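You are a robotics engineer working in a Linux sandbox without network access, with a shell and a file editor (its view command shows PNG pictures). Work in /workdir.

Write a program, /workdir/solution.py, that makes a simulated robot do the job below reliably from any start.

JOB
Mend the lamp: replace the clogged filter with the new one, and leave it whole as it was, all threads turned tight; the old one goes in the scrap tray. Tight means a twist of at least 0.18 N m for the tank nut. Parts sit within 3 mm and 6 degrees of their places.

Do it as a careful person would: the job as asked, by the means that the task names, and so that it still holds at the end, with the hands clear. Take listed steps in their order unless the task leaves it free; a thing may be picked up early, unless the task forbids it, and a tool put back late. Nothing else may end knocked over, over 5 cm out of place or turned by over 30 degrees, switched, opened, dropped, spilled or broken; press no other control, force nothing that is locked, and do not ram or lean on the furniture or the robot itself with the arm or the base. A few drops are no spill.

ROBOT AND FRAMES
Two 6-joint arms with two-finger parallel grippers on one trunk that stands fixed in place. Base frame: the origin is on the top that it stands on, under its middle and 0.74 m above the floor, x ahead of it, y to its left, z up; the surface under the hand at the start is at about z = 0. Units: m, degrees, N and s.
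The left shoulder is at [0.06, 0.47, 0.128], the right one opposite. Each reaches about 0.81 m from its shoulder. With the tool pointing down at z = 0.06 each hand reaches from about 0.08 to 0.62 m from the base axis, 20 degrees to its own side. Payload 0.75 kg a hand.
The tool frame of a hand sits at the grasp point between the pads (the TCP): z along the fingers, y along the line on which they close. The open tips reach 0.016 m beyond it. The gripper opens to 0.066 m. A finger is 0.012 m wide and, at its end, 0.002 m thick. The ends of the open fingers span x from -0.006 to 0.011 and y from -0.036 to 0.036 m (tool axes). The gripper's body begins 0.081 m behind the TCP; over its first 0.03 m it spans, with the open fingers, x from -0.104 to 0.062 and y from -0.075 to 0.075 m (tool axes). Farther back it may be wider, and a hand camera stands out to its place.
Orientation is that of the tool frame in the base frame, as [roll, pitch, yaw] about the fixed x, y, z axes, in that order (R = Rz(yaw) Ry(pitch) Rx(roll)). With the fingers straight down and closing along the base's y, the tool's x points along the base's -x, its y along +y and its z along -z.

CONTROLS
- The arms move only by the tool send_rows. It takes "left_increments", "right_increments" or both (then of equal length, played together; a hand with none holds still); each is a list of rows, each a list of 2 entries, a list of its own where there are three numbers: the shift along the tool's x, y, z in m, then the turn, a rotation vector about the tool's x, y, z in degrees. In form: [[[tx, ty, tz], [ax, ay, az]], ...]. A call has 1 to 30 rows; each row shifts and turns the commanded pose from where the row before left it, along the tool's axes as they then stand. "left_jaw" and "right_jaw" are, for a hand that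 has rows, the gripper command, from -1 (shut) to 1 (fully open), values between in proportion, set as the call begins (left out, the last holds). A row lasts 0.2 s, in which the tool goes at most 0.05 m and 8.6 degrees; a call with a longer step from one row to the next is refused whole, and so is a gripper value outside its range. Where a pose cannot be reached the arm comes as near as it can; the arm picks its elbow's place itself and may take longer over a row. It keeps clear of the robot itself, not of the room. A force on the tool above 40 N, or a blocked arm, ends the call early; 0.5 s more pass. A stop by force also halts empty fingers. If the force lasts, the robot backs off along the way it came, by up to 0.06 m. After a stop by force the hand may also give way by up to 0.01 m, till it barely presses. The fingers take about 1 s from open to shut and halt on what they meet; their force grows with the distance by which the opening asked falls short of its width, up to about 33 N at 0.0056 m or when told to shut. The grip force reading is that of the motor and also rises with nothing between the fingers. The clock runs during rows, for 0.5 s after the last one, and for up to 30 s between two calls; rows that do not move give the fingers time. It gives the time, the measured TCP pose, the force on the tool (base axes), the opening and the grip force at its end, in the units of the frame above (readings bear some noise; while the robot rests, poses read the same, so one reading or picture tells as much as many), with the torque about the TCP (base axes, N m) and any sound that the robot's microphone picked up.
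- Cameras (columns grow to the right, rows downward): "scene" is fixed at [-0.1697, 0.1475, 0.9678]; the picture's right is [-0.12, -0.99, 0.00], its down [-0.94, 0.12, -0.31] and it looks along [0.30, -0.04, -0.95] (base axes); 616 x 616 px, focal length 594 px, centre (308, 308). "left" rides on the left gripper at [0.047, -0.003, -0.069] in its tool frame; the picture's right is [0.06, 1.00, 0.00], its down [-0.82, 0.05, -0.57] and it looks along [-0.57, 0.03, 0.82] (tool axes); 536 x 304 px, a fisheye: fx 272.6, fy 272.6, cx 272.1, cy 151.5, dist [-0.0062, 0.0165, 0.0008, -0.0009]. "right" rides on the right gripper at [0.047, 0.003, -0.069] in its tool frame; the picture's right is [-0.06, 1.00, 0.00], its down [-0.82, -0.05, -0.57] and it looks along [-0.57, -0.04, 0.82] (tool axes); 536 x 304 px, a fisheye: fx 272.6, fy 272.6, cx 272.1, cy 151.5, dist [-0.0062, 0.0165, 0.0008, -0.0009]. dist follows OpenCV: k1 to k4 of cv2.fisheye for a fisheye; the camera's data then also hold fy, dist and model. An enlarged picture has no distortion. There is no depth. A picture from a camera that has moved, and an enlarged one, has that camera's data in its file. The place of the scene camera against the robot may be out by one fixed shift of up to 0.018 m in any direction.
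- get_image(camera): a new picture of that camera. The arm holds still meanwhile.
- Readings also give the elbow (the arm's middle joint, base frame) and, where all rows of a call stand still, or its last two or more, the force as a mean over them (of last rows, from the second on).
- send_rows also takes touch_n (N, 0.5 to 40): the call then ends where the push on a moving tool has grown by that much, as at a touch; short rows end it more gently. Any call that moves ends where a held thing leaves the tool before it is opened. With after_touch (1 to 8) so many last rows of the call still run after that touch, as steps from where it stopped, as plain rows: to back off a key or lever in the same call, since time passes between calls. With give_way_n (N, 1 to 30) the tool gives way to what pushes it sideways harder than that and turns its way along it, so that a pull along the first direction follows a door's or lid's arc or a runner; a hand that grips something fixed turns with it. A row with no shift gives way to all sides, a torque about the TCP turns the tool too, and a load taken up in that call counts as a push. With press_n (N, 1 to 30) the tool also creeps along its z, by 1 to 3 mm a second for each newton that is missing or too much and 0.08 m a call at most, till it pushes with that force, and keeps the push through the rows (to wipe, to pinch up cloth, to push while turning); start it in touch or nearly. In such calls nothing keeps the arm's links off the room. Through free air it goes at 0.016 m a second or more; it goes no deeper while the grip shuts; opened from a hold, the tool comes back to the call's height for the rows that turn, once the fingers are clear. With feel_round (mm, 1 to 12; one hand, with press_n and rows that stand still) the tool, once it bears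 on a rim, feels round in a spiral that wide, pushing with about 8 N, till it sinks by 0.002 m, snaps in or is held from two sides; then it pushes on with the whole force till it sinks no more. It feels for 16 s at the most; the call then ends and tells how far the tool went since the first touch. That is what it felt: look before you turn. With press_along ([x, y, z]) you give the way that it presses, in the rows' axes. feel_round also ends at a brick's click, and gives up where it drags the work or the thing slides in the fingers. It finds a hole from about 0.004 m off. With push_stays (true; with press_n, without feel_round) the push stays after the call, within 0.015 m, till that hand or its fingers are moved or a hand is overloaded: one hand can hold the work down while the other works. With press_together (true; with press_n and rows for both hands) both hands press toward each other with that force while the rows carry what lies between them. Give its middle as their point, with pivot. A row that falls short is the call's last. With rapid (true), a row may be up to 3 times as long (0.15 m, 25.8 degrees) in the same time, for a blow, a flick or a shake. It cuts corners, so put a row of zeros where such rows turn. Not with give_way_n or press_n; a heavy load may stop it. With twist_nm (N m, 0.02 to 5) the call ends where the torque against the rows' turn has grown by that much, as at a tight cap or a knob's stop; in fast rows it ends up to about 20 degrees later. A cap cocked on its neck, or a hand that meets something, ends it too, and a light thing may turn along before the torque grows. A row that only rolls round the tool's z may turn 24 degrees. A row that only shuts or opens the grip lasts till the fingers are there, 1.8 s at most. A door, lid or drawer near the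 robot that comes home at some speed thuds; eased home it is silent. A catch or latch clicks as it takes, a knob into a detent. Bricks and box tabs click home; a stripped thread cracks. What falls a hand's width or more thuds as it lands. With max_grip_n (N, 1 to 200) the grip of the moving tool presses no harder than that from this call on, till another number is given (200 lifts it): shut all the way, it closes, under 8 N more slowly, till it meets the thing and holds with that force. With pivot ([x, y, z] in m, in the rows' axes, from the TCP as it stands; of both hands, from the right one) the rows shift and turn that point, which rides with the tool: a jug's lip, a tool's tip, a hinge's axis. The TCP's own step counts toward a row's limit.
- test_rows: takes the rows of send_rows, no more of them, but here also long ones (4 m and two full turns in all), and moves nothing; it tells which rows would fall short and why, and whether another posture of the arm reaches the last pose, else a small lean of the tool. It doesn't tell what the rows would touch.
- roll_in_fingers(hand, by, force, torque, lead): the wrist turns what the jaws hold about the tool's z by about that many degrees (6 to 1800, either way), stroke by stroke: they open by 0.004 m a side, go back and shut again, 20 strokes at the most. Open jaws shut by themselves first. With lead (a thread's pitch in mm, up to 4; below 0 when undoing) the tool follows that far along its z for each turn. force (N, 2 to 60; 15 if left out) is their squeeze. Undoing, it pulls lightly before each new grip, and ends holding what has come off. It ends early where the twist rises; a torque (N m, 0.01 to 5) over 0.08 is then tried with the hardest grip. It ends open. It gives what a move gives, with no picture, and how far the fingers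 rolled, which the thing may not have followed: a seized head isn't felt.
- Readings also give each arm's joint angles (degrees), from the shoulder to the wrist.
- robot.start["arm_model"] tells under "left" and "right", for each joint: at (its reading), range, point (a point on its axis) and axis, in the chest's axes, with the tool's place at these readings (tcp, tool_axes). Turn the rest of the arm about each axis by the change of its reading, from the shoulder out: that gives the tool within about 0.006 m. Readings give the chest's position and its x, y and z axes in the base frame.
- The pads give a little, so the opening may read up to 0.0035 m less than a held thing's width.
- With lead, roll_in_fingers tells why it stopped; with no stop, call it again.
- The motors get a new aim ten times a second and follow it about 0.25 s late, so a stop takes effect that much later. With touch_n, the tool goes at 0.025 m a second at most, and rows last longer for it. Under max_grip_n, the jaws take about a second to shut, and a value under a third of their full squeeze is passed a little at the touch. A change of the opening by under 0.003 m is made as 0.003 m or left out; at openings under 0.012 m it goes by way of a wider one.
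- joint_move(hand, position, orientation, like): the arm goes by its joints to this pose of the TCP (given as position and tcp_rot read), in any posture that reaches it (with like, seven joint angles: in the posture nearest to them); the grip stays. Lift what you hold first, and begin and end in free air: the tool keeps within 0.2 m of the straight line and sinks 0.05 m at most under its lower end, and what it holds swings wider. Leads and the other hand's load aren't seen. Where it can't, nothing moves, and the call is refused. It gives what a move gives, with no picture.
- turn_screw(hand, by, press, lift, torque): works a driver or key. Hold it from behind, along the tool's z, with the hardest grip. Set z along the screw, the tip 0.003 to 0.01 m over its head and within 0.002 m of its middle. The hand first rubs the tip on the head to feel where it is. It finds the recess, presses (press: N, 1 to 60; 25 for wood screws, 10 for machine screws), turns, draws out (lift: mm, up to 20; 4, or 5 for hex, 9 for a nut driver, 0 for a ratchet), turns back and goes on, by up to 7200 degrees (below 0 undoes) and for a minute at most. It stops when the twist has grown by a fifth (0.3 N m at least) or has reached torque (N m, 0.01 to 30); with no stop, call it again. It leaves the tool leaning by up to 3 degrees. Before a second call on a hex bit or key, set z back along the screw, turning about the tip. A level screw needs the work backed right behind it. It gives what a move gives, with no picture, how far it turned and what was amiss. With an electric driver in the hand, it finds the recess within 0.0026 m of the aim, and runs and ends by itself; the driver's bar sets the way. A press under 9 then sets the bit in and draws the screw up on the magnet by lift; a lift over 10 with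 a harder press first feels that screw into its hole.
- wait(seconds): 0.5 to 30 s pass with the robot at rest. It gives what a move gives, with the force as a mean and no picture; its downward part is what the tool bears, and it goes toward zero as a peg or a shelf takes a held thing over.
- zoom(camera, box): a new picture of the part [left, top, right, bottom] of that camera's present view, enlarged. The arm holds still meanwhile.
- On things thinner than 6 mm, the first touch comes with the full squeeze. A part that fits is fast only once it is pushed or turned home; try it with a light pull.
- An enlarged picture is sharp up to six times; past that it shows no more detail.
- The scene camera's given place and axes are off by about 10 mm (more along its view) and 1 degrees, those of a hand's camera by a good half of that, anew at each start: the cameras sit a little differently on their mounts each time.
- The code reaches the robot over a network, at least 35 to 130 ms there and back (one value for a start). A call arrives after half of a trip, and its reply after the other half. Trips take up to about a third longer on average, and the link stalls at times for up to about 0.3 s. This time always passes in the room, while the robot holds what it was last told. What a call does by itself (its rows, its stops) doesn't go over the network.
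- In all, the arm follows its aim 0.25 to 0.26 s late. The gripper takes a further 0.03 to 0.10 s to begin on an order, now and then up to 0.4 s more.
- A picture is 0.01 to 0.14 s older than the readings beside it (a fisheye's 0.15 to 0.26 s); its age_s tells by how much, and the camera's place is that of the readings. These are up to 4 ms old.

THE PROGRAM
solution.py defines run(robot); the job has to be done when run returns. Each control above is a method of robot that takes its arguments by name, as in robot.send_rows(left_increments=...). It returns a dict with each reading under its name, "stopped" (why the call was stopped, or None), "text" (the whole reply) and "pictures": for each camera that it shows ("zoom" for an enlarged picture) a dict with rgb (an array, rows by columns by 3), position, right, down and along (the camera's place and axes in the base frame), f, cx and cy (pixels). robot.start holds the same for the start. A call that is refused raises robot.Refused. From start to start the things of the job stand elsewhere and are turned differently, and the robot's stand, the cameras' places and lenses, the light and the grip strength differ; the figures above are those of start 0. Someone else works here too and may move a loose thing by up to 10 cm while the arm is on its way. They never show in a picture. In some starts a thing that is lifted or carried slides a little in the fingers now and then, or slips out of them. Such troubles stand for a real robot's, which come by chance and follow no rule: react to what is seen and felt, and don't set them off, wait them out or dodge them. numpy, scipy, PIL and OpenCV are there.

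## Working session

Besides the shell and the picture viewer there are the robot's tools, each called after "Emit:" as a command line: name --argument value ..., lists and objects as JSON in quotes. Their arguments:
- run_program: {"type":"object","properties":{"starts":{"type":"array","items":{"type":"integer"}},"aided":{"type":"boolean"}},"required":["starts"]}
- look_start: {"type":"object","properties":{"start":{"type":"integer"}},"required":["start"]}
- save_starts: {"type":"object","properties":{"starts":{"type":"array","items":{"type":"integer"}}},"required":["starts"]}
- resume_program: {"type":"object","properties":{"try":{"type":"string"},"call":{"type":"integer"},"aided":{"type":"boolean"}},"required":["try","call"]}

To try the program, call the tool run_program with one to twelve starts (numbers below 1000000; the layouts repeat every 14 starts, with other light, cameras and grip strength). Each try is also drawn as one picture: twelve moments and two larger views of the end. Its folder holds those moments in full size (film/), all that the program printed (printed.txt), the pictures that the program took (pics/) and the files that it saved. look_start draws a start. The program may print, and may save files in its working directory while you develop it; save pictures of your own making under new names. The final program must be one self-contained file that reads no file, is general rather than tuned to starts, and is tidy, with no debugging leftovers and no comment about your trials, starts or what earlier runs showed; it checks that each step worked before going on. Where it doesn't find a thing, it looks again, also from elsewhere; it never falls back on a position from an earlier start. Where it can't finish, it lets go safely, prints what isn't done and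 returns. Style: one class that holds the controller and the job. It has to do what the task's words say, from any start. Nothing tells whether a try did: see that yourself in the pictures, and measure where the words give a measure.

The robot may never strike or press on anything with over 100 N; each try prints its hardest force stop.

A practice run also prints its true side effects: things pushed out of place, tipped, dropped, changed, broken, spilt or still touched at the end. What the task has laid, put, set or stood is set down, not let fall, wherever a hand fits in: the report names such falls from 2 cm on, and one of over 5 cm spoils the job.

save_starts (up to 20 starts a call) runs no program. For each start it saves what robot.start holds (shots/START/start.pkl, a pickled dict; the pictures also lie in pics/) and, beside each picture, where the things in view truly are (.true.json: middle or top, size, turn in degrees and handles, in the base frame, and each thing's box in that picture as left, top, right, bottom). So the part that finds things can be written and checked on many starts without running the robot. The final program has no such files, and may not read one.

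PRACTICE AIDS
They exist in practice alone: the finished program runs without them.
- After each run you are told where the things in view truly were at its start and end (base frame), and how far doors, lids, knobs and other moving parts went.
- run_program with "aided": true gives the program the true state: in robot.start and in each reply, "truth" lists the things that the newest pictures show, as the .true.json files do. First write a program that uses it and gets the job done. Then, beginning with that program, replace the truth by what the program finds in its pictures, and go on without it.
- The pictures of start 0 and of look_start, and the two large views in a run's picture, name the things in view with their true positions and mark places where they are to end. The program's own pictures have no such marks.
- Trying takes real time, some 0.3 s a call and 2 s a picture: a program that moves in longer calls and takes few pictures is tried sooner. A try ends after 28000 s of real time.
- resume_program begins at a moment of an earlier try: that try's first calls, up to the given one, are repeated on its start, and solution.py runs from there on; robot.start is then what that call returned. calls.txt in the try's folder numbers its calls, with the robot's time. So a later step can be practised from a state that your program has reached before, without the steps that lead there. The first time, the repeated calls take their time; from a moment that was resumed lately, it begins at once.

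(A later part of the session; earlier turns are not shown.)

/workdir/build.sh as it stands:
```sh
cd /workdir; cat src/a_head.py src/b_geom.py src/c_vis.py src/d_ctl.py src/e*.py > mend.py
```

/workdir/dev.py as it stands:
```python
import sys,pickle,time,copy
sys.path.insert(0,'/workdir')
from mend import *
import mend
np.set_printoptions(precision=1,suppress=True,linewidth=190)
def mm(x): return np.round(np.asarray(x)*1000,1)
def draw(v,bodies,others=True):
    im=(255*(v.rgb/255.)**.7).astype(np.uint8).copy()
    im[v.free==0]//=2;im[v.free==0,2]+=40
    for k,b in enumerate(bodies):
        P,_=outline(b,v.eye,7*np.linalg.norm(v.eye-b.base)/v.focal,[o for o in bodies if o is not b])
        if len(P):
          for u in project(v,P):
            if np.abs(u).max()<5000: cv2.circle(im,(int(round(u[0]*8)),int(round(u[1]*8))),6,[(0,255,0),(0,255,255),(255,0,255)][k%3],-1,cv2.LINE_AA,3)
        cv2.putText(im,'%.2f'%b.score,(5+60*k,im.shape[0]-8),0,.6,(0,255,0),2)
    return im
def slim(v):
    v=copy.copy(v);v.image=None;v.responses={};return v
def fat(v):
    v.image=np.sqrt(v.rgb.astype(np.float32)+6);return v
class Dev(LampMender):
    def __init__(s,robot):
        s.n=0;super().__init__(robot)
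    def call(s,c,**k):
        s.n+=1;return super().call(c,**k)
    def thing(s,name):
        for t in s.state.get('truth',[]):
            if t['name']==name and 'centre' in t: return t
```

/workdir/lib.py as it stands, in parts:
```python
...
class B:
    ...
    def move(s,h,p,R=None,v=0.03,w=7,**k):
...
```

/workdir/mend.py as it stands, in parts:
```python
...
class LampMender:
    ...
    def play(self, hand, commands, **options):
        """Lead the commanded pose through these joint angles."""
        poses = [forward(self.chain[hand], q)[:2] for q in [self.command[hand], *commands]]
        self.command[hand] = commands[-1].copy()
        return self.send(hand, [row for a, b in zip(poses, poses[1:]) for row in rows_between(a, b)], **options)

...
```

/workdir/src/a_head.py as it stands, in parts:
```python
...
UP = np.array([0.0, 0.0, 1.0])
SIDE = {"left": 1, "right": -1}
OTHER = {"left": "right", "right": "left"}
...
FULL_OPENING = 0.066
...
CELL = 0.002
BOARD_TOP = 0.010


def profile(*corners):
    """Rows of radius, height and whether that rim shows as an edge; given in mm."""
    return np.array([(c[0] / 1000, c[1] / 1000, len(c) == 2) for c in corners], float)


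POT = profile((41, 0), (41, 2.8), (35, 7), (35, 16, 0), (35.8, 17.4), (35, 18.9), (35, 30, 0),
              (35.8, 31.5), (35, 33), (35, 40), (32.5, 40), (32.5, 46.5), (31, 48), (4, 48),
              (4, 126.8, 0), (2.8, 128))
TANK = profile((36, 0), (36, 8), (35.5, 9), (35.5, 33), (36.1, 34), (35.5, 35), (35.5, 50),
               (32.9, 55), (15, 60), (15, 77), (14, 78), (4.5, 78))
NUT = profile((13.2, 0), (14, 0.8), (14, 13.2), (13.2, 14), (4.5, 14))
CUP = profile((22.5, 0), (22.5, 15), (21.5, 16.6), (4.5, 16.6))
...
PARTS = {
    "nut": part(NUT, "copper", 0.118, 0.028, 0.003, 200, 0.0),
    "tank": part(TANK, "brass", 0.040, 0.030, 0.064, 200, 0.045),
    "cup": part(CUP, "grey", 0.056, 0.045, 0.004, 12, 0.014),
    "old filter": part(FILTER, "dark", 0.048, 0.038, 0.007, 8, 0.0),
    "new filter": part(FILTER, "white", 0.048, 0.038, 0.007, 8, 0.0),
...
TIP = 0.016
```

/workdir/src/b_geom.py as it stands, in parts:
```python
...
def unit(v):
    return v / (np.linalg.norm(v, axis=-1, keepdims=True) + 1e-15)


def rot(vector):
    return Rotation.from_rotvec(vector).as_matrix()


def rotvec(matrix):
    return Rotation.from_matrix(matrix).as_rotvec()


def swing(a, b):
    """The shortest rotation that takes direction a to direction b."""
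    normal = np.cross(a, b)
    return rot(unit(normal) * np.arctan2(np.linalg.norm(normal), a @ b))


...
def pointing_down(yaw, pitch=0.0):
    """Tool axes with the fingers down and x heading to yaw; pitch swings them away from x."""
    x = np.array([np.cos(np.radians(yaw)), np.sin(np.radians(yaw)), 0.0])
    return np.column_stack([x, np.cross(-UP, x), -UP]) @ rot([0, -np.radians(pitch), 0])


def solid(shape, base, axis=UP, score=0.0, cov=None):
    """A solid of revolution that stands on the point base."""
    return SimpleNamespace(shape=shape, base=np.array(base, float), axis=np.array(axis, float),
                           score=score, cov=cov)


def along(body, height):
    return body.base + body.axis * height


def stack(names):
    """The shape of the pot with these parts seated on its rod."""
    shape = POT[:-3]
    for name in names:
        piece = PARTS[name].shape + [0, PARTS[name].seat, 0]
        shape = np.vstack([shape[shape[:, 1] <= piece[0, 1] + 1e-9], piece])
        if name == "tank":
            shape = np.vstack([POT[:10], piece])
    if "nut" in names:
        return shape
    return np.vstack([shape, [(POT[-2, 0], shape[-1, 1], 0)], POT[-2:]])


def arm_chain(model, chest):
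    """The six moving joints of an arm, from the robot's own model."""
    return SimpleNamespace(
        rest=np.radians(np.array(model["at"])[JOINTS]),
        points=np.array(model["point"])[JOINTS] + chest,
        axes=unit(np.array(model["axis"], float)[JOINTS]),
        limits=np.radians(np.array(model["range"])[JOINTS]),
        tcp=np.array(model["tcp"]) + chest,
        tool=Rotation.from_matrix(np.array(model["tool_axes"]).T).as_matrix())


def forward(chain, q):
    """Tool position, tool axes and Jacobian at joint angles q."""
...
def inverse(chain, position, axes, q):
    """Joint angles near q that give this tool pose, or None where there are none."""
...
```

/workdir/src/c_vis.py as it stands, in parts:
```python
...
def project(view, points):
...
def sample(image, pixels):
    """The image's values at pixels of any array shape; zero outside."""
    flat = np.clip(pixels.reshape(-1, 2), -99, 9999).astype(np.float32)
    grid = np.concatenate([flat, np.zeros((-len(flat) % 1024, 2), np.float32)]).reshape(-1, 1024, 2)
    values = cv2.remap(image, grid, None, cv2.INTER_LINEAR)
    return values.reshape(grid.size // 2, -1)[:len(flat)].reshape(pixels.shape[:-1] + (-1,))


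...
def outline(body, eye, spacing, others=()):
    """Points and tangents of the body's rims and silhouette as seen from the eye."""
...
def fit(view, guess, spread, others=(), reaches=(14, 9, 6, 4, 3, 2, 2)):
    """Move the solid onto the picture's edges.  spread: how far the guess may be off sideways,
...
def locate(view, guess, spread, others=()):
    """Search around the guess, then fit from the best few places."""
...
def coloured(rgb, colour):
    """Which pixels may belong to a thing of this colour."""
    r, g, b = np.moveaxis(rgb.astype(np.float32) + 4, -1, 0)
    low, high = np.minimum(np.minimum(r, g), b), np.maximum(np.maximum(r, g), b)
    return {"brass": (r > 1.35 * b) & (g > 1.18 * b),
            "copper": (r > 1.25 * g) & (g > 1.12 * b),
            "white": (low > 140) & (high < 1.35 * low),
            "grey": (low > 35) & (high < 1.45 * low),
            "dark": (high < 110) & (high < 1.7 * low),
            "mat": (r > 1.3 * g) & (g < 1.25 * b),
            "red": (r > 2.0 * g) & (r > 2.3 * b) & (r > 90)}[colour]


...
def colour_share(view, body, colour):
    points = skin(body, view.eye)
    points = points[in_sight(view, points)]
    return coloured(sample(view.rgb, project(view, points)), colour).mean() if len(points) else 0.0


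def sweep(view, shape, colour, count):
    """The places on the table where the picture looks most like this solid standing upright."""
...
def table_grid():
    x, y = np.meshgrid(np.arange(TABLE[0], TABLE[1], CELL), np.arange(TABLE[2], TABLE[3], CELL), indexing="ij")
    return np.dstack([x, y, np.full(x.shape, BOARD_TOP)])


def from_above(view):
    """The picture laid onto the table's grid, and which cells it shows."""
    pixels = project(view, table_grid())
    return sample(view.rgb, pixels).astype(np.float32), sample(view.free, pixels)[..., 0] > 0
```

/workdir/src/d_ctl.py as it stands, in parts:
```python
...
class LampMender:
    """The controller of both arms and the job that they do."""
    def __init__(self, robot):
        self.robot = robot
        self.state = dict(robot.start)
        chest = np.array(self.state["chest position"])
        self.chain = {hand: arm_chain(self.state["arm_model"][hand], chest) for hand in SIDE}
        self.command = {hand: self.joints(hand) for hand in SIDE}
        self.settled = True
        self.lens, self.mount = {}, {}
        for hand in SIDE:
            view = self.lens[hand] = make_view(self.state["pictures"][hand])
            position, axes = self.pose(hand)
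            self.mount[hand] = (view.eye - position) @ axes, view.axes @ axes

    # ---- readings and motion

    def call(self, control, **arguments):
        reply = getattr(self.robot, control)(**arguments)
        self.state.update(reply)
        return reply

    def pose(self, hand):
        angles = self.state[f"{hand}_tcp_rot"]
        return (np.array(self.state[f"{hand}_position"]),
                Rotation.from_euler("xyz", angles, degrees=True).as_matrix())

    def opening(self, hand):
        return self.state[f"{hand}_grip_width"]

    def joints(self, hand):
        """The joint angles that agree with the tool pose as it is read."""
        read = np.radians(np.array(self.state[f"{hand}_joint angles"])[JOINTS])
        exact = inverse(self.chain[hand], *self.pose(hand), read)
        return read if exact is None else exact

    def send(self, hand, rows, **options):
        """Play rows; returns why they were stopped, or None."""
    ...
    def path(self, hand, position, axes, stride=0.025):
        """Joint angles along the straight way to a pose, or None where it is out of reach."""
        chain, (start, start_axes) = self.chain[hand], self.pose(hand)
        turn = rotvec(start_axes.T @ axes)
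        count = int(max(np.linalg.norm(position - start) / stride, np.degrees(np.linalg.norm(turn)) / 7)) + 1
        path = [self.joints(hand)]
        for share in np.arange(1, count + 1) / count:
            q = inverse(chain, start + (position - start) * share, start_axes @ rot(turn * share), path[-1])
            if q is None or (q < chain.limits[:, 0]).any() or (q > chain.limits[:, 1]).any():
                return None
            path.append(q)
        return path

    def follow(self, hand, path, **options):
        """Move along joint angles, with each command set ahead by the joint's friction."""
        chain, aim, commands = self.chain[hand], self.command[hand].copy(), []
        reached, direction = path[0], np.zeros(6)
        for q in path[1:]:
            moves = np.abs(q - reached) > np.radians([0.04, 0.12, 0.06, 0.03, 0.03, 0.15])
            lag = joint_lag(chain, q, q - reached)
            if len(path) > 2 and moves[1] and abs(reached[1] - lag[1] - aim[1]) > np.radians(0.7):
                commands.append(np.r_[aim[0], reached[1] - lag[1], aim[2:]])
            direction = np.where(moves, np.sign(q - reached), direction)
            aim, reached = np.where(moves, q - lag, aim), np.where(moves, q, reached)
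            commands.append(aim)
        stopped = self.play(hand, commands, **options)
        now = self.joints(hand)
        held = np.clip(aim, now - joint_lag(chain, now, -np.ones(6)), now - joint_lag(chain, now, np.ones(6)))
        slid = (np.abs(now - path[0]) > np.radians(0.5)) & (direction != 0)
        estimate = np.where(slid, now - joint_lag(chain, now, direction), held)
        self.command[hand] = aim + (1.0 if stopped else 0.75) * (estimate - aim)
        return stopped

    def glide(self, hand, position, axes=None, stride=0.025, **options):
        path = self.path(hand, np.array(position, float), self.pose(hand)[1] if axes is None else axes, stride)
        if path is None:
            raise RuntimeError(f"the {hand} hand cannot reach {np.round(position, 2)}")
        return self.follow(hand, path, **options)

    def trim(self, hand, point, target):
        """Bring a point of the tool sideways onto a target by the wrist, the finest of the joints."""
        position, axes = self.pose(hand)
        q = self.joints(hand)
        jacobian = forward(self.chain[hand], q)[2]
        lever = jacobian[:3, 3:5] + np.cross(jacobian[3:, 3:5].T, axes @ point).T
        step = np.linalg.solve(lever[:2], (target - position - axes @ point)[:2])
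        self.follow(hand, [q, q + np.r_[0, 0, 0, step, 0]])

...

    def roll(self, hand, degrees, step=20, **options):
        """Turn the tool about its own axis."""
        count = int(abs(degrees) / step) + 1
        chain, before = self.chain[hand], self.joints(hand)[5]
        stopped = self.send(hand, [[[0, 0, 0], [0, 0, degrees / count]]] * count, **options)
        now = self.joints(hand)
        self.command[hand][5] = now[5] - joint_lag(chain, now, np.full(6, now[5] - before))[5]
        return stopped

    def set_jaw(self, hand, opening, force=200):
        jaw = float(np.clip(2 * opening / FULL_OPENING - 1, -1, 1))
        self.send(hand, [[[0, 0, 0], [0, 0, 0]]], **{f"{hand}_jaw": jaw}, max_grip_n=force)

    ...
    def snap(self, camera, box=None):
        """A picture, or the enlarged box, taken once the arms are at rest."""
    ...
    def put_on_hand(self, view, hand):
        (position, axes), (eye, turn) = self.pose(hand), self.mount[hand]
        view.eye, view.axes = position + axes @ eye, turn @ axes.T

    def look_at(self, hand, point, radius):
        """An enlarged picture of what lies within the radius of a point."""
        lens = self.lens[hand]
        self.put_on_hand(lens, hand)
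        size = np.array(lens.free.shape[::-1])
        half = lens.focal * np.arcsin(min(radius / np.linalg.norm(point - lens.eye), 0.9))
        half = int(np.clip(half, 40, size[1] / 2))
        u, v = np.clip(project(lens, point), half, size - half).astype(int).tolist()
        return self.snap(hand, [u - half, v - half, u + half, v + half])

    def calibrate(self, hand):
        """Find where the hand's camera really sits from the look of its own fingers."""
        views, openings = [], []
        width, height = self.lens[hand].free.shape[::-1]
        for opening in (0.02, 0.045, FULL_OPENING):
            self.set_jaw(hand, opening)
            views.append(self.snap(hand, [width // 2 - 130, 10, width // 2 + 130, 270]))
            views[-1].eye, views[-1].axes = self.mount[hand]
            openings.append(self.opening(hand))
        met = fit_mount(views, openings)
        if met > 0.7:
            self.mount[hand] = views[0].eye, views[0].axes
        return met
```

View /workdir/m1.png

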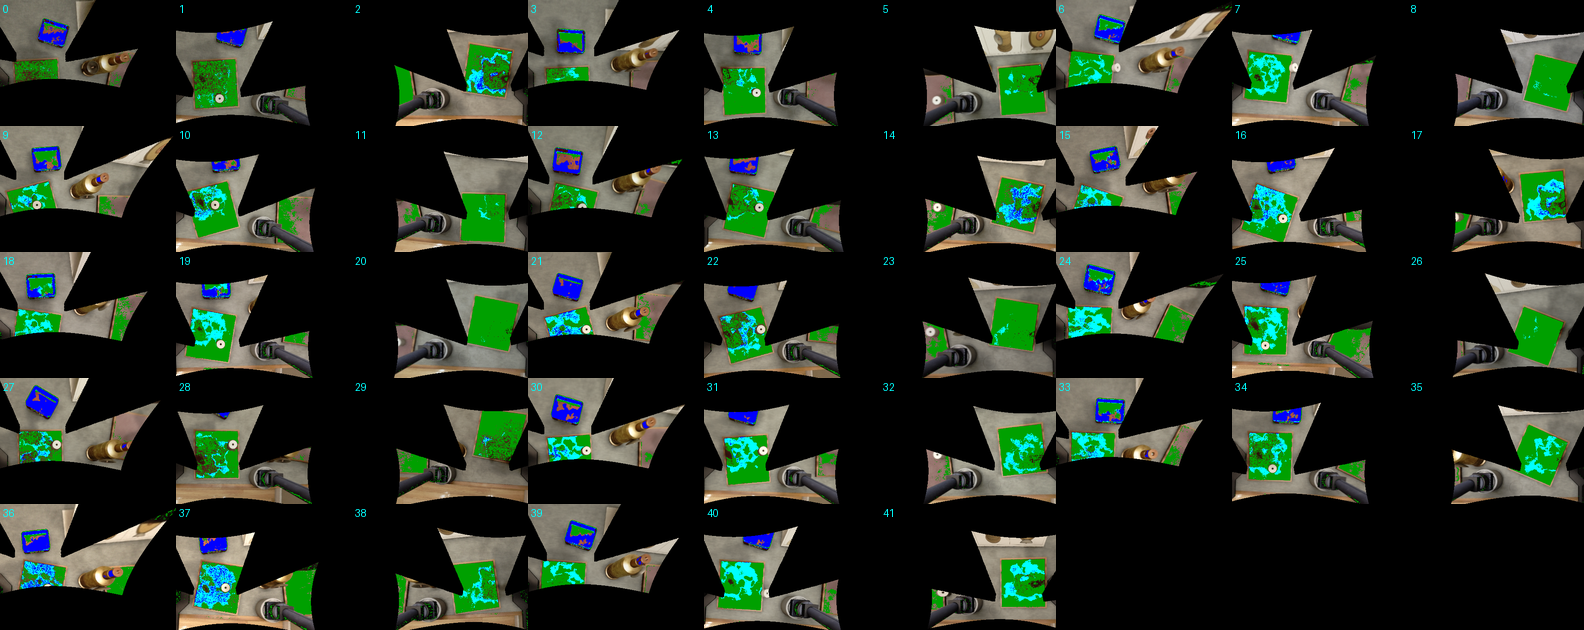

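```bash
cd /workdir; python3 - <<'E'
s=open('src/b_geom.py').read()
i=s.index("def stack(");j=s.index("def arm_chain(")
s=s[:i]+'''def stack(names):
    """The shape of the pot with these parts seated on its rod."""
    shape = POT[:-2]
    for name in names:
        piece = PARTS[name].shape + [0, PARTS[name].seat, 0]
        below = POT[:10] if name == "tank" else shape[shape[:, 1] <= piece[0, 1] + 1e-9]
        if below[-1, 1] < piece[0, 1] - 1e-9:
            below = np.vstack([below, (below[-1, 0], piece[0, 1], 0)])
        shape = np.vstack([below, piece])
    return shape if "nut" in names else np.vstack([shape, (POT[-2, 0], shape[-1, 1], 0), POT[-2:]])


'''+s[j:]
open('src/b_geom.py','w').write(s)

s=open('src/c_vis.py').read()
s=s.replace('''            "mat": (r > 1.3 * g) & (g < 1.25 * b),
            "red": (r > 2.0 * g) & (r > 2.3 * b) & (r > 90)}[colour]''','''            "red": (r > 1.42 * g) & (r - g > 1.7 * (g - b))}[colour]''')
i=s.index("def from_above")
s=s[:i]+'''def patches(view, colour):
    """The connected patches of a colour on the table's grid, the largest first."""
    pixels = project(view, table_grid())
    tint = coloured(cv2.GaussianBlur(view.rgb, (0, 0), 1), colour) * view.free
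    cells = cv2.morphologyEx(sample(tint, pixels)[..., 0], cv2.MORPH_OPEN, np.ones((3, 3), np.uint8))
    count, labels, stats, _ = cv2.connectedComponentsWithStats(cells, connectivity=4)
    return [labels == k for k in sorted(range(1, count), key=lambda k: -stats[k, 4]) if stats[k, 4] > 300]


def tray_in(view):
    """The middle of the scrap tray and the heading of its long side, or None."""
    for patch in patches(view, "red"):
        points = table_grid()[patch][:, :2].astype(np.float32)
        corners = cv2.boxPoints(cv2.minAreaRect(points))
        short, long = sorted(np.diff(corners[:3], axis=0), key=np.linalg.norm)
        sides = np.array([np.linalg.norm(long), np.linalg.norm(short)])
        if np.all(np.abs(sides / TRAY_SIZE - 1.02) < 0.13) and len(points) * CELL ** 2 > 0.55 * sides.prod():
            return SimpleNamespace(middle=np.r_[corners.mean(0), TRAY_FLOOR], long=np.r_[unit(long), 0])
    return None


'''
open('src/c_vis.py','w').write(s)

s=open('src/a_head.py').read()
s=s.replace("BOARD_TOP = 0.010\n","""BOARD_TOP = 0.010
TRAY_SIZE = np.array([0.13, 0.10])
TRAY_FLOOR = 0.004
CLEAR = 0.145  # fingertips and what they carry cross the table above this height

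# Poses of the left hand for looking round (position, yaw, pitch); the right one mirrors them.
LOOKOUTS = {
    "middle": ((0.12, 0.25, 0.24), 90, 18),
    "board": ((0.05, 0.22, 0.24), 180, -25),
    "ahead": ((0.14, 0.22, 0.24), 180, 15),
    "below": ((0.12, 0.24, 0.24), 180, -5),
    "beside": ((0.12, 0.27, 0.24), 90, -20),
}
""")
open('src/a_head.py','w').write(s)

s=open('src/d_ctl.py').read()
s=s.replace("""        self.command = {hand""","""        self.lean = {hand: np.zeros(3) for hand in SIDE}
        self.command = {hand""")
s=s.replace("""            self.mount[hand] = (view.eye - position) @ axes, view.axes @ axes
""","""            self.mount[hand] = (view.eye - position) @ axes, view.axes @ axes
        self.on_rod = ["old filter", "cup", "tank", "nut"]
        self.lamp = None
        self.loose = {}
        self.held = {hand: None for hand in SIDE}
        self.floor = {hand: 0.0 for hand in SIDE}
""")
s=s.replace('''    def pose(self, hand):
        angles = self.state[f"{hand}_tcp_rot"]
        return (np.array(self.state[f"{hand}_position"]),
                Rotation.from_euler("xyz", angles, degrees=True).as_matrix())
''','''    def read_pose(self, hand):
        angles = self.state[f"{hand}_tcp_rot"]
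        return (np.array(self.state[f"{hand}_position"]),
                Rotation.from_euler("xyz", angles, degrees=True).as_matrix())

    def arm_plane(self, hand, position):
        """The turn about the vertical from straight ahead to where the arm points."""
        out = position - self.chain[hand].points[0]
        return rot(UP * np.arctan2(out[1], out[0]))

    def levelling(self, hand, position):
        """The turn from the tool's axes as they are read to its true ones."""
        return rot(self.arm_plane(hand, position) @ self.lean[hand])

    def pose(self, hand):
        position, axes = self.read_pose(hand)
        return position, self.levelling(hand, position) @ axes
''')
s=s.replace("exact = inverse(self.chain[hand], *self.pose(hand), read)","exact = inverse(self.chain[hand], *self.read_pose(hand), read)")
s=s.replace("""        chain, (start, start_axes) = self.chain[hand], self.pose(hand)
        turn = rotvec(start_axes.T @ axes)
""","""        chain, (start, start_axes) = self.chain[hand], self.read_pose(hand)
        turn = rotvec(start_axes.T @ self.levelling(hand, position).T @ axes)
""")
s=s.replace("slid = (np.abs(now - path[0]) > np.radians(0.5)) & (direction != 0)","slid = (np.abs(now - path[0]) > np.radians(0.3)) & (direction != 0)")
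i=s.index("    def trim(");j=s.index("    def roll(")
s=s[:i]+'''    def move(self, hand, position, axes=None, stride=0.025):
        """A straight move that nothing is expected to stop."""
        stopped = self.glide(hand, position, axes, stride)
        if stopped:
            raise RuntimeError(f"the {hand} arm was stopped: {stopped}")

    def miss(self, hand, position, axes):
        """How far the tool is from a pose: sideways and in height (m), and in turn (degrees)."""
        at, turn = self.pose(hand)
        return (np.linalg.norm((position - at)[:2]), abs(position[2] - at[2]),
                np.degrees(np.linalg.norm(rotvec(turn.T @ axes))))

    def nudge(self, hand, position, axes):
        """One correction towards a pose; a small one is left to the wrist, whose joints are finest."""
        if np.any(np.array(self.miss(hand, position, axes)) > (0.0018, 0.0015, 1.2)):
            return self.move(hand, position, axes, 0.012)
        q = self.joints(hand)
        lever = forward(self.chain[hand], q)[2][:2, 3:5]
        step = np.linalg.solve(lever, (position - self.pose(hand)[0])[:2])
        self.follow(hand, [q, q + np.r_[0, 0, 0, step, 0]])

    def travel(self, hand, position, axes):
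        """Go to a pose by way of a height at which hand and load clear the lamp."""
        position, (at, turn) = np.array(position, float), self.pose(hand)
        load = self.held[hand]
        height = CLEAR + TIP + (PARTS[load.name].tips if load else 0)
        if np.linalg.norm((position - at)[:2]) > 0.03:
            if at[2] < height - 0.004:
                self.move(hand, np.r_[at[:2], height], turn)
            if position[2] < height - 0.004:
                self.move(hand, np.r_[position[:2], height], axes, 0.035)
        self.move(hand, position, axes, 0.035)

'''+s[j:]
i=s.index("    def look_at(");j=s.index("    def calibrate(")
s=s[:i]+'''    def look_at(self, hand, bodies, margin):
        """An enlarged picture of these solids and of the margin (m) around them."""
        lens = self.lens[hand]
        self.put_on_hand(lens, hand)
        size = np.array(lens.free.shape[::-1])
        points = np.vstack([outline(body, lens.eye, 0.006)[0] for body in bodies])
        pixels = np.clip(project(lens, points), 0, size)
        spare = lens.focal * margin / np.linalg.norm(points - lens.eye, axis=1).mean()
        half = int(np.clip(np.ptp(pixels, axis=0).max() / 2 + spare, 40, size[1] / 2))
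        u, v = np.clip((pixels.min(0) + pixels.max(0)) / 2, half, size - half).astype(int).tolist()
        return self.snap(hand, [u - half, v - half, u + half, v + half])

'''+s[j:]
open('src/d_ctl.py','w').write(s)
E
cat > src/e_job.py <<'E'
    # ---- finding things

    def go_lookout(self, hand, name):
        position, yaw, pitch = LOOKOUTS[name]
        self.travel(hand, np.array(position) * [1, SIDE[hand], 1], pointing_down(yaw * SIDE[hand], pitch))

    def withdraw(self, hand):
        """Take the hand out of the other one's way."""
        position, axes = self.pose(hand)
        if position[1] * SIDE[hand] < 0.2 or position[2] < 0.2:
            self.go_lookout(hand, "below")

    def recognise(self, hand, guess, colour, spread):
        """The solid as the hand's camera sees it near the guess, or None."""
        view = self.look_at(hand, [guess], 2 * spread[0] + 0.004)
        body = locate(view, guess, spread)
        if body.score < 0.55 and guess.shape[-1, 1] < 0.03:
            middle, half = along(guess, guess.shape[-1, 1] / 2), guess.shape[-1, 1] / 2
            for heading in np.radians(np.arange(0, 360, 60)):
                axis = rot(np.radians(28) * np.array([np.cos(heading), np.sin(heading), 0])) @ UP
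                leaning = locate(view, solid(guess.shape, middle - half * axis, axis), (*spread[:2], 15))
                body = max(body, leaning, key=lambda b: b.score)
        self.note("recognise", hand, view, [body], colour_share(view, body, colour))
        return body if body.score > 0.36 and colour_share(view, body, colour) > 0.4 else None

    def scan(self, hand, shape, colour):
        """Look for a solid in all that the hand's camera shows."""
        for guess in sweep(self.snap(hand), shape, colour, 3):
            body = self.recognise(hand, guess, colour, (0.006, 0.015, 6))
            if body and abs(along(body, shape[-1, 1] / 2)[2] - shape[-1, 1] / 2) < 0.05:
                return body
        return None

    def search(self, what, shape, colour, hands, first="middle"):
        """Look for a solid from one lookout after the other; returns it and the hand that saw it."""
        for lookout in sorted(LOOKOUTS, key=lambda name: name != first):
            for hand in hands:
                if not self.held[hand]:
                    self.go_lookout(hand, lookout)
                    body = self.scan(hand, shape, colour)
                    if body:
                        return body, hand
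        raise RuntimeError(f"the {what} is not to be seen")

    def get_ready(self, hand):
        """Rise clear of the table's things, and calibrate the hand's camera."""
        position, axes = self.pose(hand)
        for height in (0.31, 0.295, 0.28):
            if position[2] < height and self.path(hand, np.r_[position[:2], height], axes):
                self.move(hand, np.r_[position[:2], height])
                break
        self.move(hand, (0.16, 0.24 * SIDE[hand], 0.29), pointing_down(180))
        for lookout in ("below", "ahead", "middle", "board"):
            self.go_lookout(hand, lookout)
            if self.calibrate(hand) > 0.7:
                return
        raise RuntimeError(f"the {hand} camera does not show its fingers clearly")

    def level(self, hand, lamp):
        """Learn the tool's true attitude and the table's height from the standing lamp."""
        position = self.pose(hand)[0]
        turn = swing(lamp.axis, UP)
        self.lean[hand] = self.lean[hand] + self.arm_plane(hand, position).T @ rotvec(turn)
        self.lamp = solid(lamp.shape, position + turn @ (lamp.base - position))
        self.floor[hand] = self.lamp.base[2]

    def find_lamp(self, hand):
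        """Bring the hand over the lamp, wherever that stands now, and measure it."""
        self.withdraw(OTHER[hand])
        shape = stack(self.on_rod)
        for _ in range(3):
            guess = solid(shape, np.r_[self.lamp.base[:2], self.floor[hand]])
            self.travel(hand, guess.base + (-0.012, 0, CLEAR + 0.035), pointing_down(180))
            lamp = self.recognise(hand, guess, "brass", (0.012, 0.006, 3))
            if lamp:
                self.lamp = lamp
                return lamp
            self.lamp = self.scan(hand, shape, "brass") or self.search("lamp", shape, "brass", [hand, OTHER[hand]])[0]
        raise RuntimeError("the lamp is not to be seen from above")

    def note(self, *a):
        pass

    def survey(self):
        for hand in SIDE:
            self.get_ready(hand)
        for hand in SIDE:
            lamp, seer = self.search("lamp", stack(self.on_rod), "brass", [hand, OTHER[hand]])
            self.level(seer, lamp)

    # ---- taking hold

    def seated(self, name):
        """Where a part sits on the lamp."""
        return solid(PARTS[name].shape, along(self.lamp, PARTS[name].seat), self.lamp.axis)

    def track(self, hand, name, body):
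        """Measure again, from close by, a part that was just seen."""
        if name not in self.on_rod:
            view = self.look_at(hand, [body], 0.008)
            body = locate(view, body, (0.003, 0.003, 2))
            self.note("track", hand, view, [body])
            return body
        nut = name == "nut"
        lamp = solid(stack(self.on_rod[:-1] if nut else self.on_rod), self.lamp.base, self.lamp.axis)
        view = self.look_at(hand, [lamp, body], 0.006)
        rise = (body.base - self.lamp.base) @ self.lamp.axis
        lamp = locate(view, lamp, (0.003, 0.003, 1.5), [body] * nut)
        body = fit(view, solid(body.shape, along(lamp, rise), lamp.axis), (0.001, 0.001, 0.3), reaches=(8, 5, 3, 2, 2))
        self.note("track", hand, view, [lamp, body])
        if lamp.score > 0.3:
            self.lamp = lamp
        return body

    def grip_pose(self, name, body, yaw, above=0.0):
        """The tool pose that takes a part; the nut has to lie on the axis that the wrist rolls about."""
        axes = swing(UP, body.axis) @ pointing_down(yaw)
        return along(body, PARTS[name].tips + TIP + above) - axes[:, 0] * (0 if name == "nut" else 0.002), axes

    def home_in(self, hand, name, body, yaw, above, tolerance):
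        """Steer the open hand by its camera until it stands as asked; returns the part, or None."""
        for _ in range(7):
            body = self.track(hand, name, body)
            if body.score < 0.3:
                return None
            goal = self.grip_pose(name, body, yaw, above)
            if np.all(np.array(self.miss(hand, *goal)) < (tolerance, max(tolerance, 0.0012), 2000 * tolerance)):
                break
            self.nudge(hand, *goal)
        return body

    def reach_for(self, hand, name, body, yaw):
        """Bring the open fingers round a part; returns the part, or None if it has gone."""
        piece = PARTS[name]
        self.set_jaw(hand, min(piece.width + 0.018, FULL_OPENING))
        above = piece.height - piece.tips + 0.010
        self.travel(hand, *self.grip_pose(name, body, yaw, above + 0.003))
        body = self.home_in(hand, name, body, yaw, above, 0.003)
        if body:
            self.move(hand, *self.grip_pose(name, body, yaw, 0.001), stride=0.012)
            body = self.home_in(hand, name, body, yaw, 0.0, 0.0007 if name in self.on_rod else 0.0012)
        return body


def run(robot):
    LampMender(robot).mend()
E
sh build.sh
cat >> dev.py <<'E'
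    verbose=True;k=0
    def note(s,tag,hand,view,bodies,*a):
        s.k+=1
        cv2.imwrite('n%03d_%s.jpg'%(s.k,tag),draw(view,bodies)[:,:,::-1])
        if s.verbose:
            p,R=s.pose(hand)
            print(s.n,'n%d'%s.k,tag,hand[0],*['| %.2f %s t%s'%(b.score,mm(b.base),np.degrees(b.axis[:2])) for b in bodies],'| tcp',mm(p),*[round(float(x),2) if np.ndim(x)==0 else x for x in a])
    def tr(s,names=('carbide pot','water tank','tank nut')):
        s.call('get_image',camera='scene')
        return ' '.join('%s %s y%s t%s;'%(n[-4:],mm(t['centre']).astype(int),t['yaw'],t['tilt']) for n in names for t in [s.thing(n)] if t)
    def ft(s,h): return 'p %s F %s Tz %.2f w %.1f g %.0f'%(mm(s.pose(h)[0]),np.array(s.state[h+'_force']),s.state[h+'_torque'][2],s.opening(h)*1000,s.state[h+'_grasp_force'])
    def extra(s): return s.state['text'].split('chest axes')[1].split('\n',1)[-1].replace('\n','; ')[:300]
    def save(s,name):
        d={k:v for k,v in s.__dict__.items() if k not in('robot','state')}
        pickle.dump(d,open('/workdir/snap_%s.pkl'%name,'wb'));print('SAVED',name,'at call',s.n)
def restore(cls,robot,name):
    b=cls.__new__(cls);b.__dict__.update(pickle.load(open('/workdir/snap_%s.pkl'%name,'rb')))
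    b.robot=robot;b.state=dict(robot.start);b.call('wait',seconds=.5);return b
E
cat > solution.py <<'E'
import sys
sys.path.insert(0,'/workdir')
from dev import *
def run(robot):
    b=Dev(robot);b.survey();h='right'
    print({k:np.degrees(v) for k,v in b.lean.items()},b.floor)
    b.level(h,b.find_lamp(h));print(np.degrees(b.lean[h]))
    nut=b.reach_for(h,'nut',b.seated('nut'),120);b.nut=nut
    print(b.tr());b.save('nut%d'%round(b.lamp.base[1]*100))
E
```

```text
(no output)
```

Emit:
run_program --starts '[0,5]' --aided true

```text
start 0: the program ran to its end; ended at 56 s after 54 calls; force stops 0; side effects: none; picture: runs/019_start0/film.png
truly, at the start (base frame, m): carbide pot middle [0.166, -0.025, 0.064], turned -160.0 degrees; filter middle [0.009, 0.206, 0.021], turned -47.0 degrees; water tank middle [0.164, -0.02, 0.079], turned -160.0 degrees; tank nut middle [0.166, -0.025, 0.125], turned -160.0 degrees; scrap tray top [0.317, 0.166, 0.004], turned -103.0 degrees; carbide lamp leaflet middle [0.424, -0.16, 0.133], turned -83.0 degrees; scrap tray middle [0.317, 0.166, 0.011], turned -103.0 degrees; carbide lamp parts board middle [0.134, -0.235, 0.005], turned -99.0 degrees; carbide lamp parts board middle [0.076, 0.23, 0.005], turned -83.0 degrees
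truly, at the end (base frame, m): carbide pot middle [0.166, -0.025, 0.064], turned -160.0 degrees; filter middle [0.009, 0.206, 0.021], turned -47.0 degrees; water tank middle [0.164, -0.02, 0.079], turned -160.0 degrees; tank nut middle [0.166, -0.025, 0.125], turned -160.0 degrees; scrap tray top [0.317, 0.166, 0.004], turned -103.0 degrees; carbide lamp parts board middle [0.076, 0.23, 0.005], turned -83.0 degrees; carbide lamp parts board middle [0.134, -0.235, 0.005], turned -99.0 degrees; scrap tray middle [0.317, 0.166, 0.011], turned -103.0 degrees; carbide lamp leaflet middle [0.424, -0.16, 0.133], turned -83.0 degrees
27 n1 recognise l | 0.55 [157.6 -20.7  -4.9] t[-0.9 -0.6] | tcp [119.2 250.6 241.8] 0.97
31 n2 recognise r | 0.59 [174.5 -17.3   5.9] t[-2.1 -1.2] | tcp [ 119.9 -252.4  239.5] 0.98
{'left': array([-1. , -0.3,  0. ]), 'right': array([1.7, 1.7, 0. ])} {'left': np.float64(-0.0026597426548330416), 'right': np.float64(-0.0008625367494870251)}
34 n3 recognise r | 0.53 [163.1 -20.5  -0. ] t[-0.2  0.4] | tcp [154.  -21.6 176.2] 0.97
[2.  1.4 0. ]
38 n4 track r | 0.46 [161.8 -18.8   0.4] t[ 0.4 -0.3] | 0.66 [162.8 -19.5 117.5] t[ 0.4 -0.2] | tcp [163.8 -19.9 159.8]
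41 n5 track r | 0.47 [162.  -18.7   0. ] t[ 0.4 -0.2] | 0.63 [163.  -19.4 117.3] t[ 0.4 -0.2] | tcp [162.5 -18.8 138.5]
44 n6 track r | 0.47 [162.1 -18.7   0.1] t[ 0.5 -0.2] | 0.64 [163.1 -19.4 117.4] t[ 0.4 -0.2] | tcp [162.5 -19.1 135.9]
47 n7 track r | 0.47 [162.  -18.8   0.1] t[ 0.5 -0.3] | 0.69 [163.1 -19.5 117.4] t[ 0.5 -0.2] | tcp [165.  -20.8 134. ]
50 n8 track r | 0.47 [161.9 -18.8  -0.1] t[ 0.5 -0.3] | 0.67 [163.  -19.5 117.2] t[ 0.5 -0.2] | tcp [162.6 -20.9 134.8]
53 n9 track r | 0.47 [162.  -19.1   0.1] t[ 0.5 -0.2] | 0.66 [163.1 -19.7 117.4] t[ 0.5 -0.2] | tcp [163.  -19.6 135.3]
 pot [166 -25  64] y-160.0 t0; tank [164 -20  79] y-160.0 t0;  nut [166 -25 125] y-160.0 t0;
SAVED nut-2 at call 54

start 5: the program ran to its end; ended at 54 s after 49 calls; force stops 0; side effects: none; picture: runs/019_start5/film.png
truly, at the start (base frame, m): carbide pot middle [0.156, -0.057, 0.064], turned -87.0 degrees; filter middle [0.013, 0.145, 0.021], turned 134.0 degrees; water tank middle [0.151, -0.057, 0.079], turned -87.0 degrees; tank nut middle [0.156, -0.057, 0.125], turned -87.0 degrees; scrap tray top [0.246, 0.193, 0.004], turned -89.0 degrees; carbide lamp leaflet middle [0.328, -0.187, 0.133], turned -88.0 degrees; scrap tray middle [0.246, 0.193, 0.011], turned -89.0 degrees; carbide lamp parts board middle [0.017, 0.2, 0.005], turned -86.0 degrees; carbide lamp parts board middle [0.06, -0.242, 0.005], turned -86.0 degrees
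truly, at the end (base frame, m): carbide pot middle [0.156, -0.057, 0.064], turned -87.0 degrees; filter middle [0.013, 0.145, 0.021], turned 134.0 degrees; water tank middle [0.151, -0.057, 0.079], turned -87.0 degrees; tank nut middle [0.156, -0.057, 0.125], turned -87.0 degrees; scrap tray top [0.246, 0.193, 0.004], turned -89.0 degrees; carbide lamp leaflet middle [0.328, -0.187, 0.133], turned -88.0 degrees; carbide lamp parts board middle [0.06, -0.242, 0.005], turned -86.0 degrees; carbide lamp parts board middle [0.017, 0.2, 0.005], turned -86.0 degrees; scrap tray middle [0.246, 0.193, 0.011], turned -89.0 degrees
28 n1 recognise l | 0.55 [177.8 -31.9 -27.3] t[-2.8 -3.9] | tcp [122.5 251.  238.8] 0.97
32 n2 recognise r | 0.47 [146.5 -72.2  -8.8] t[2.4 1.2] | tcp [ 118.1 -250.6  238.5] 0.98
{'left': array([-3.8, -2.9,  0. ]), 'right': array([-2. , -1.8,  0. ])} {'left': np.float64(-0.009987312507263646), 'right': np.float64(-0.003415761883497792)}
35 n3 recognise r | 0.39 [159.3 -69.6   0.9] t[0.3 0.8] | tcp [143.6 -66.9 172.5] 0.97
[-2.1 -2.6  0. ]
39 n4 track r | 0.47 [160.3 -67.2   1.8] t[-0.1  0.2] | 0.52 [160.2 -67.2 118.4] t[-0.1  0.1] | tcp [160.8 -66.7 161.9]
42 n5 track r | 0.47 [160.2 -67.2   2. ] t[-0.1  0.2] | 0.54 [160.1 -67.4 118.4] t[-0.1  0.1] | tcp [161.  -67.1 158.2]
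45 n6 track r | 0.45 [160.7 -67.4   2.3] t[-0.1  0.2] | 0.61 [160.7 -67.6 118.2] t[-0.1  0.1] | tcp [159.5 -67.1 139.5]
48 n7 track r | 0.45 [160.2 -67.3   2.5] t[-0.1  0.3] | 0.61 [160.3 -67.4 118.4] t[-0.1  0.2] | tcp [160.  -66.8 137.1]
 pot [156 -57  64] y-87.0 t0; tank [151 -57  79] y-87.0 t0;  nut [156 -57 125] y-87.0 t0;
SAVED nut-7 at call 49
```

```bash
cd /workdir; python3 - <<'E'
s=open('src/d_ctl.py').read()
i=s.index("    def nudge(");j=s.index("    def travel(")
s=s[:i]+'''    def nudge(self, hand, position, axes):
        """One correction towards a pose, by the finest joints that can make it well enough."""
        (at, turn), q = self.pose(hand), self.joints(hand)
        slack = np.r_[0.0002, 0.0002, 0.001, np.radians([0.7, 0.7, 0.7])]
        error = np.r_[position - at, rotvec(axes @ turn.T)] / slack
        jacobian = forward(self.chain[hand], q)[2] / slack[:, None]
        if np.linalg.norm(position - at) < 0.008:
            for joints in ([3, 4, 5], [2, 3, 4, 5], [0, 2, 3, 4, 5]):
                step = np.zeros(6)
                step[joints] = np.linalg.lstsq(jacobian[:, joints], error, rcond=None)[0]
                if np.abs(error - jacobian @ step).max() < 1 and np.abs(step).max() < 0.1:
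                    self.follow(hand, [q, q + step])
                    return
        self.move(hand, position, axes, 0.012)

'''+s[j:]
open('src/d_ctl.py','w').write(s)
E
sh build.sh
cat > solution.py <<'E'
import sys
sys.path.insert(0,'/workdir')
from dev import *
def run(robot):
    b=restore(Dev,robot,'nut-2');h='right'
    b.set_jaw(h,0);print('grip',b.ft(h),b.tr())
    Z=[[0,0,0],[0,0,0]]
    r=b.send(h,[Z]*5,press_n=12);print('press',r,b.ft(h),b.extra())
    b.call('wait',seconds=1);print('wait',b.ft(h),b.tr())
    b.track(h,'nut',b.nut)
    for i in range(3):
        r=b.send(h,[Z]*3+[[[0,0,0],[0,0,-3]]]*4,press_n=12);print('press turn',r,b.ft(h),b.extra(),b.tr())
    b.track(h,'nut',b.nut)
    b.send(h,[[[0,0,-1e-5],[0,0,0]]]);print('tiny',b.ft(h))
    b.set_jaw(h,.046);print('open',b.ft(h),b.tr())
    b.send(h,[[[0,0,-1e-5],[0,0,0]]]);print('tiny',b.ft(h))
    b.send(h,[[[0,0,0],[0,0,10]]]);print('roll',b.ft(h))
    for i in range(3):
        b.send(h,[[[0,0,-.005],[0,0,0]]]);print('up5',b.ft(h))
    for i in range(3):
        b.send(h,[[[0,0,.005],[0,0,0]]]);print('down5',b.ft(h))
E
```

```text
(no output)
```

Emit:
resume_program --try "019_start0" --call 54 --aided true

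```text
start 0: the program ran to its end; ended at 79 s after 27 calls; force stops 0; side effects: none; picture: runs/020_start0/film.png
truly, at the start (base frame, m): carbide pot middle [0.166, -0.025, 0.064], turned -160.0 degrees; filter middle [0.009, 0.206, 0.021], turned -47.0 degrees; water tank middle [0.164, -0.02, 0.079], turned -160.0 degrees; tank nut middle [0.166, -0.025, 0.125], turned -160.0 degrees; scrap tray top [0.317, 0.166, 0.004], turned -103.0 degrees; carbide lamp leaflet middle [0.424, -0.16, 0.133], turned -83.0 degrees; scrap tray middle [0.317, 0.166, 0.011], turned -103.0 degrees; carbide lamp parts board middle [0.134, -0.235, 0.005], turned -99.0 degrees; carbide lamp parts board middle [0.076, 0.23, 0.005], turned -83.0 degrees
truly, at the end (base frame, m): carbide pot middle [0.168, -0.023, 0.064], turned -156.0 degrees; filter middle [0.009, 0.206, 0.021], turned -47.0 degrees; water tank middle [0.165, -0.019, 0.079], turned -156.0 degrees; tank nut middle [0.168, -0.023, 0.125], turned -132.0 degrees; scrap tray top [0.317, 0.166, 0.004], turned -103.0 degrees; carbide lamp parts board middle [0.076, 0.23, 0.005], turned -83.0 degrees; carbide lamp parts board middle [0.134, -0.235, 0.005], turned -99.0 degrees; scrap tray middle [0.317, 0.166, 0.011], turned -103.0 degrees; carbide lamp leaflet middle [0.424, -0.16, 0.133], turned -83.0 degrees
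grip p [163.2 -19.1 135.1] F [ -2.9 -13.5   1.2] Tz -0.02 w 26.5 g 33  pot [166 -25  64] y-160.0 t0; tank [164 -20  79] y-160.0 t0;  nut [166 -25 125] y-160.0 t0;
press None p [162.9 -16.9 135.3] F [-1.7 -5.  11.3] Tz 0.05 w 26.5 g 34 : [[1.0, 0.0, 0.0], [0.0, 1.0, 0.0], [0.0, 0.0, 1.0]]
wait p [162.7 -16.9 135.1] F [-1.5 -4.8 12.5] Tz 0.08 w 26.5 g 33  pot [165 -24  65] y-160.0 t1; tank [164 -19  80] y-160.0 t1;  nut [165 -23 126] y-161.0 t1;
62 n10 track r | 0.45 [161.3 -18.5   0.8] t[0.6 0.7] | 0.69 [162.6 -17.1 118.1] t[0.7 0.7] | tcp [162.5 -16.8 135.1]
press turn None p [163.9 -16.1 133.9] F [ 0.7  4.4 18.2] Tz -0.27 w 26.2 g 33 : [[1.0, 0.0, 0.0001], [0.0, 1.0, 0.0], [-0.0001, 0.0, 1.0]]  pot [168 -23  64] y-157.0 t0; tank [165 -18  79] y-157.0 t0;  nut [167 -23 125] y-156.0 t0;
press turn None p [163.7 -16.2 133.8] F [-0.4 -6.7 14.5] Tz -0.10 w 26.2 g 33 : [[1.0, 0.0, 0.0001], [0.0, 1.0, 0.0], [-0.0001, 0.0, 1.0]]  pot [168 -23  64] y-157.0 t0; tank [165 -18  79] y-157.0 t0;  nut [168 -23 125] y-144.0 t0;
press turn None p [163.5 -16.4 133.9] F [-1.3 -8.4 11.6] Tz -0.09 w 26.2 g 33 : [[1.0, 0.0, 0.0001], [0.0, 1.0, 0.0], [-0.0001, 0.0, 1.0]]  pot [168 -23  64] y-156.0 t0; tank [166 -18  79] y-156.0 t0;  nut [168 -23 125] y-132.0 t0;
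70 n11 track r | 0.53 [164.4 -16.9   0.4] t[ 0.3 -0. ] | 0.71 [165.1 -16.9 117.4] t[ 0.3 -0. ] | tcp [163.5 -16.4 133.9]
tiny p [163.5 -16.4 133.9] F [-1.4 -7.7  8.7] Tz -0.09 w 26.2 g 33
open p [163.6 -16.  134.2] F [0.2 2.5 0.5] Tz -0.01 w 46.2 g 0  pot [168 -23  64] y-156.0 t0; tank [165 -19  79] y-156.0 t0;  nut [168 -23 125] y-132.0 t0;
tiny p [163.6 -16.  134.2] F [0.5 1.1 1. ] Tz -0.01 w 46.2 g 0
roll p [164.  -16.6 127.5] F [-0.8 -4.5  1.9] Tz -0.01 w 46.2 g 0
up5 p [163.8 -17.6 127. ] F [ -1.9 -11.3  -3. ] Tz 0.01 w 46.2 g 0
up5 p [163.3 -18.2 129.5] F [ -1.9 -11.1  -4. ] Tz 0.01 w 46.2 g 0
up5 p [163.  -18.4 132.9] F [-1.3 -8.2 -4.6] Tz 0.01 w 46.2 g 0
down5 p [163.  -17.3 132.8] F [1.1 1.1 2.8] Tz 0.02 w 46.2 g 0
down5 p [162.9 -16.5 129.3] F [1.2 4.5 3.6] Tz -0.02 w 46.2 g 0
down5 p [163.2 -15.4 127.8] F [0.2 1.7 5.6] Tz -0.02 w 46.2 g 0
```

```bash
cd /workdir; cat > solution.py <<'E'
import sys
sys.path.insert(0,'/workdir')
from dev import *
def run(robot):
    b=restore(Dev,robot,'nut-2');h='right'
    b.set_jaw(h,0);print('grip',b.ft(h),b.tr())
    J=forward(b.chain[h],b.joints(h))[2];print('dz/dq',mm(J[2]))
    e=np.radians([0,0,1,0,0,0])*-np.sign(J[2,2]);c0=b.command[h].copy()
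    for i in range(5):
        b.play(h,[b.command[h]+e*.5]);b.call('wait',seconds=.5);print('elbow',(i+1)*.5,b.ft(h),np.degrees(b.joints(h)-c0))
    print(b.tr())
    for i in range(8):
        b.send(h,[[[0,0,0],[0,0,-3]]]);b.command[h][5]-=np.radians(3);print('turn',b.ft(h),np.degrees(b.joints(h)-b.command[h])[5].round(1),b.tr(['carbide pot','tank nut']))
    for i in range(22):
        b.send(h,[[[0,0,0],[0,0,3]]]);b.command[h][5]+=np.radians(3)
        if i>3: print('tight',b.ft(h),np.degrees(b.joints(h)-b.command[h])[5].round(1),b.tr(['carbide pot','tank nut']) if i%2 else '',b.extra()[55:])
    c0[5]=b.joints(h)[5];b.play(h,[c0]);print('unpress',b.ft(h))
    b.set_jaw(h,.046);print('open',b.ft(h),b.tr())
    b.roll(h,10);print('roll',b.ft(h))
E
```

```text
(no output)
```

Emit:
resume_program --try "019_start0" --call 54 --aided true

```text
start 0: the program crashed; ended at 79 s after 37 calls; force stops 0; side effects: cb nut is still touched; picture: runs/021_start0/film.png
truly, at the start (base frame, m): carbide pot middle [0.166, -0.025, 0.064], turned -160.0 degrees; filter middle [0.009, 0.206, 0.021], turned -47.0 degrees; water tank middle [0.164, -0.02, 0.079], turned -160.0 degrees; tank nut middle [0.166, -0.025, 0.125], turned -160.0 degrees; scrap tray top [0.317, 0.166, 0.004], turned -103.0 degrees; carbide lamp leaflet middle [0.424, -0.16, 0.133], turned -83.0 degrees; scrap tray middle [0.317, 0.166, 0.011], turned -103.0 degrees; carbide lamp parts board middle [0.134, -0.235, 0.005], turned -99.0 degrees; carbide lamp parts board middle [0.076, 0.23, 0.005], turned -83.0 degrees
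truly, at the end (base frame, m): carbide pot middle [0.161, -0.027, 0.064], turned -153.0 degrees; filter middle [0.009, 0.206, 0.021], turned -47.0 degrees; water tank middle [0.159, -0.022, 0.079], turned -153.0 degrees; tank nut middle [0.161, -0.027, 0.125], turned -157.0 degrees; scrap tray top [0.317, 0.166, 0.004], turned -103.0 degrees; carbide lamp parts board middle [0.076, 0.23, 0.005], turned -83.0 degrees; carbide lamp parts board middle [0.134, -0.235, 0.005], turned -99.0 degrees; scrap tray middle [0.317, 0.166, 0.011], turned -103.0 degrees; carbide lamp leaflet middle [0.424, -0.16, 0.133], turned -83.0 degrees
.1  0.3  0.2  0.2  0.3 -0.1]
elbow 1.0 p [163.1 -19.1 135. ] F [0.7 2.8 9.3] Tz 0.01 w 26.5 g 33 [-0.1  0.2  0.4  0.2  0.1 -0.1]
elbow 1.5 p [163.1 -19.2 135. ] F [ 3.4 16.5 15.7] Tz 0.02 w 26.5 g 33 [-0.1  0.   0.7  0.1 -0.2 -0.1]
elbow 2.0 p [163.  -19.3 134.9] F [ 3.4 16.5 18.1] Tz 0.02 w 26.5 g 33 [-0.1 -0.1  0.9  0.1 -0.4 -0.1]
elbow 2.5 p [162.7 -20.3 135. ] F [ 5.2 19.6 19.5] Tz 0.05 w 26.5 g 33 [-0.  -0.5  1.5 -0.  -1.   0. ]
 pot [166 -26  64] y-160.0 t0; tank [164 -21  79] y-160.0 t0;  nut [165 -26 125] y-160.0 t0;
turn p [162.8 -21.5 134.9] F [1.3 4.5 9.6] Tz -0.02 w 26.5 g 33 0.3  pot [165 -26  65] y-160.0 t1;  nut [165 -27 126] y-160.0 t1;
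turn p [161.8 -21.4 134.9] F [ 2.4  9.6 12.9] Tz -0.12 w 26.2 g 33 1.0  pot [164 -26  65] y-158.0 t1;  nut [164 -27 125] y-158.0 t1;
turn p [160.  -21.4 134.5] F [ 1.8  8.3 12.3] Tz -0.11 w 26.2 g 33 1.1  pot [162 -27  64] y-155.0 t0;  nut [163 -27 125] y-155.0 t0;
turn p [158.6 -21.3 134.4] F [ 0.1  7.3 12.3] Tz -0.20 w 26.2 g 33 1.2  pot [161 -27  64] y-153.0 t0;  nut [161 -27 125] y-153.0 t0;
turn p [158.6 -21.4 134.4] F [ 0.   6.9 12.1] Tz -0.21 w 26.2 g 33 1.1  pot [161 -27  64] y-153.0 t0;  nut [161 -27 125] y-151.0 t0;
turn p [158.6 -21.4 134.3] F [-0.4  7.4 12.9] Tz -0.14 w 26.2 g 33 0.7  pot [161 -27  64] y-153.0 t0;  nut [161 -27 125] y-148.0 t0;
turn p [158.6 -21.6 134.3] F [-1.7  5.  12.5] Tz -0.08 w 26.2 g 33 0.6  pot [161 -27  64] y-152.0 t0;  nut [161 -27 125] y-145.0 t0;
turn p [158.6 -21.6 134.3] F [ 0.1  5.8 12.7] Tz -0.07 w 26.2 g 33 0.4  pot [161 -27  64] y-152.0 t0;  nut [161 -27 125] y-141.0 t0;
tight p [158.7 -21.7 134.1] F [ 0.2  7.1 12.2] Tz 0.36 w 26.2 g 33 -1.4  1.0]]
Traceback (most recent call last):
  File "solution.py", line 16, in run
    if i>3: print('tight',b.ft(h),np.degrees(b.joints(h)-b.command[h])[5].round(1),b.tr(['carbide pot','tank nut']) if i%2 else '',b.extra()[55:])
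                                                                                                                                   ~~~~~~~^^
  File "/workdir/dev.py", line 40, in extra
    def extra(s): return s.state['text'].split('chest axes')[1].split('\n',1)[-1].replace('\n','; ')[:300]
                         ~~~~~~~~~~~~~~~~~~~~~~~~~~~~~~~~~~~^^^
IndexError: list index out of range
```

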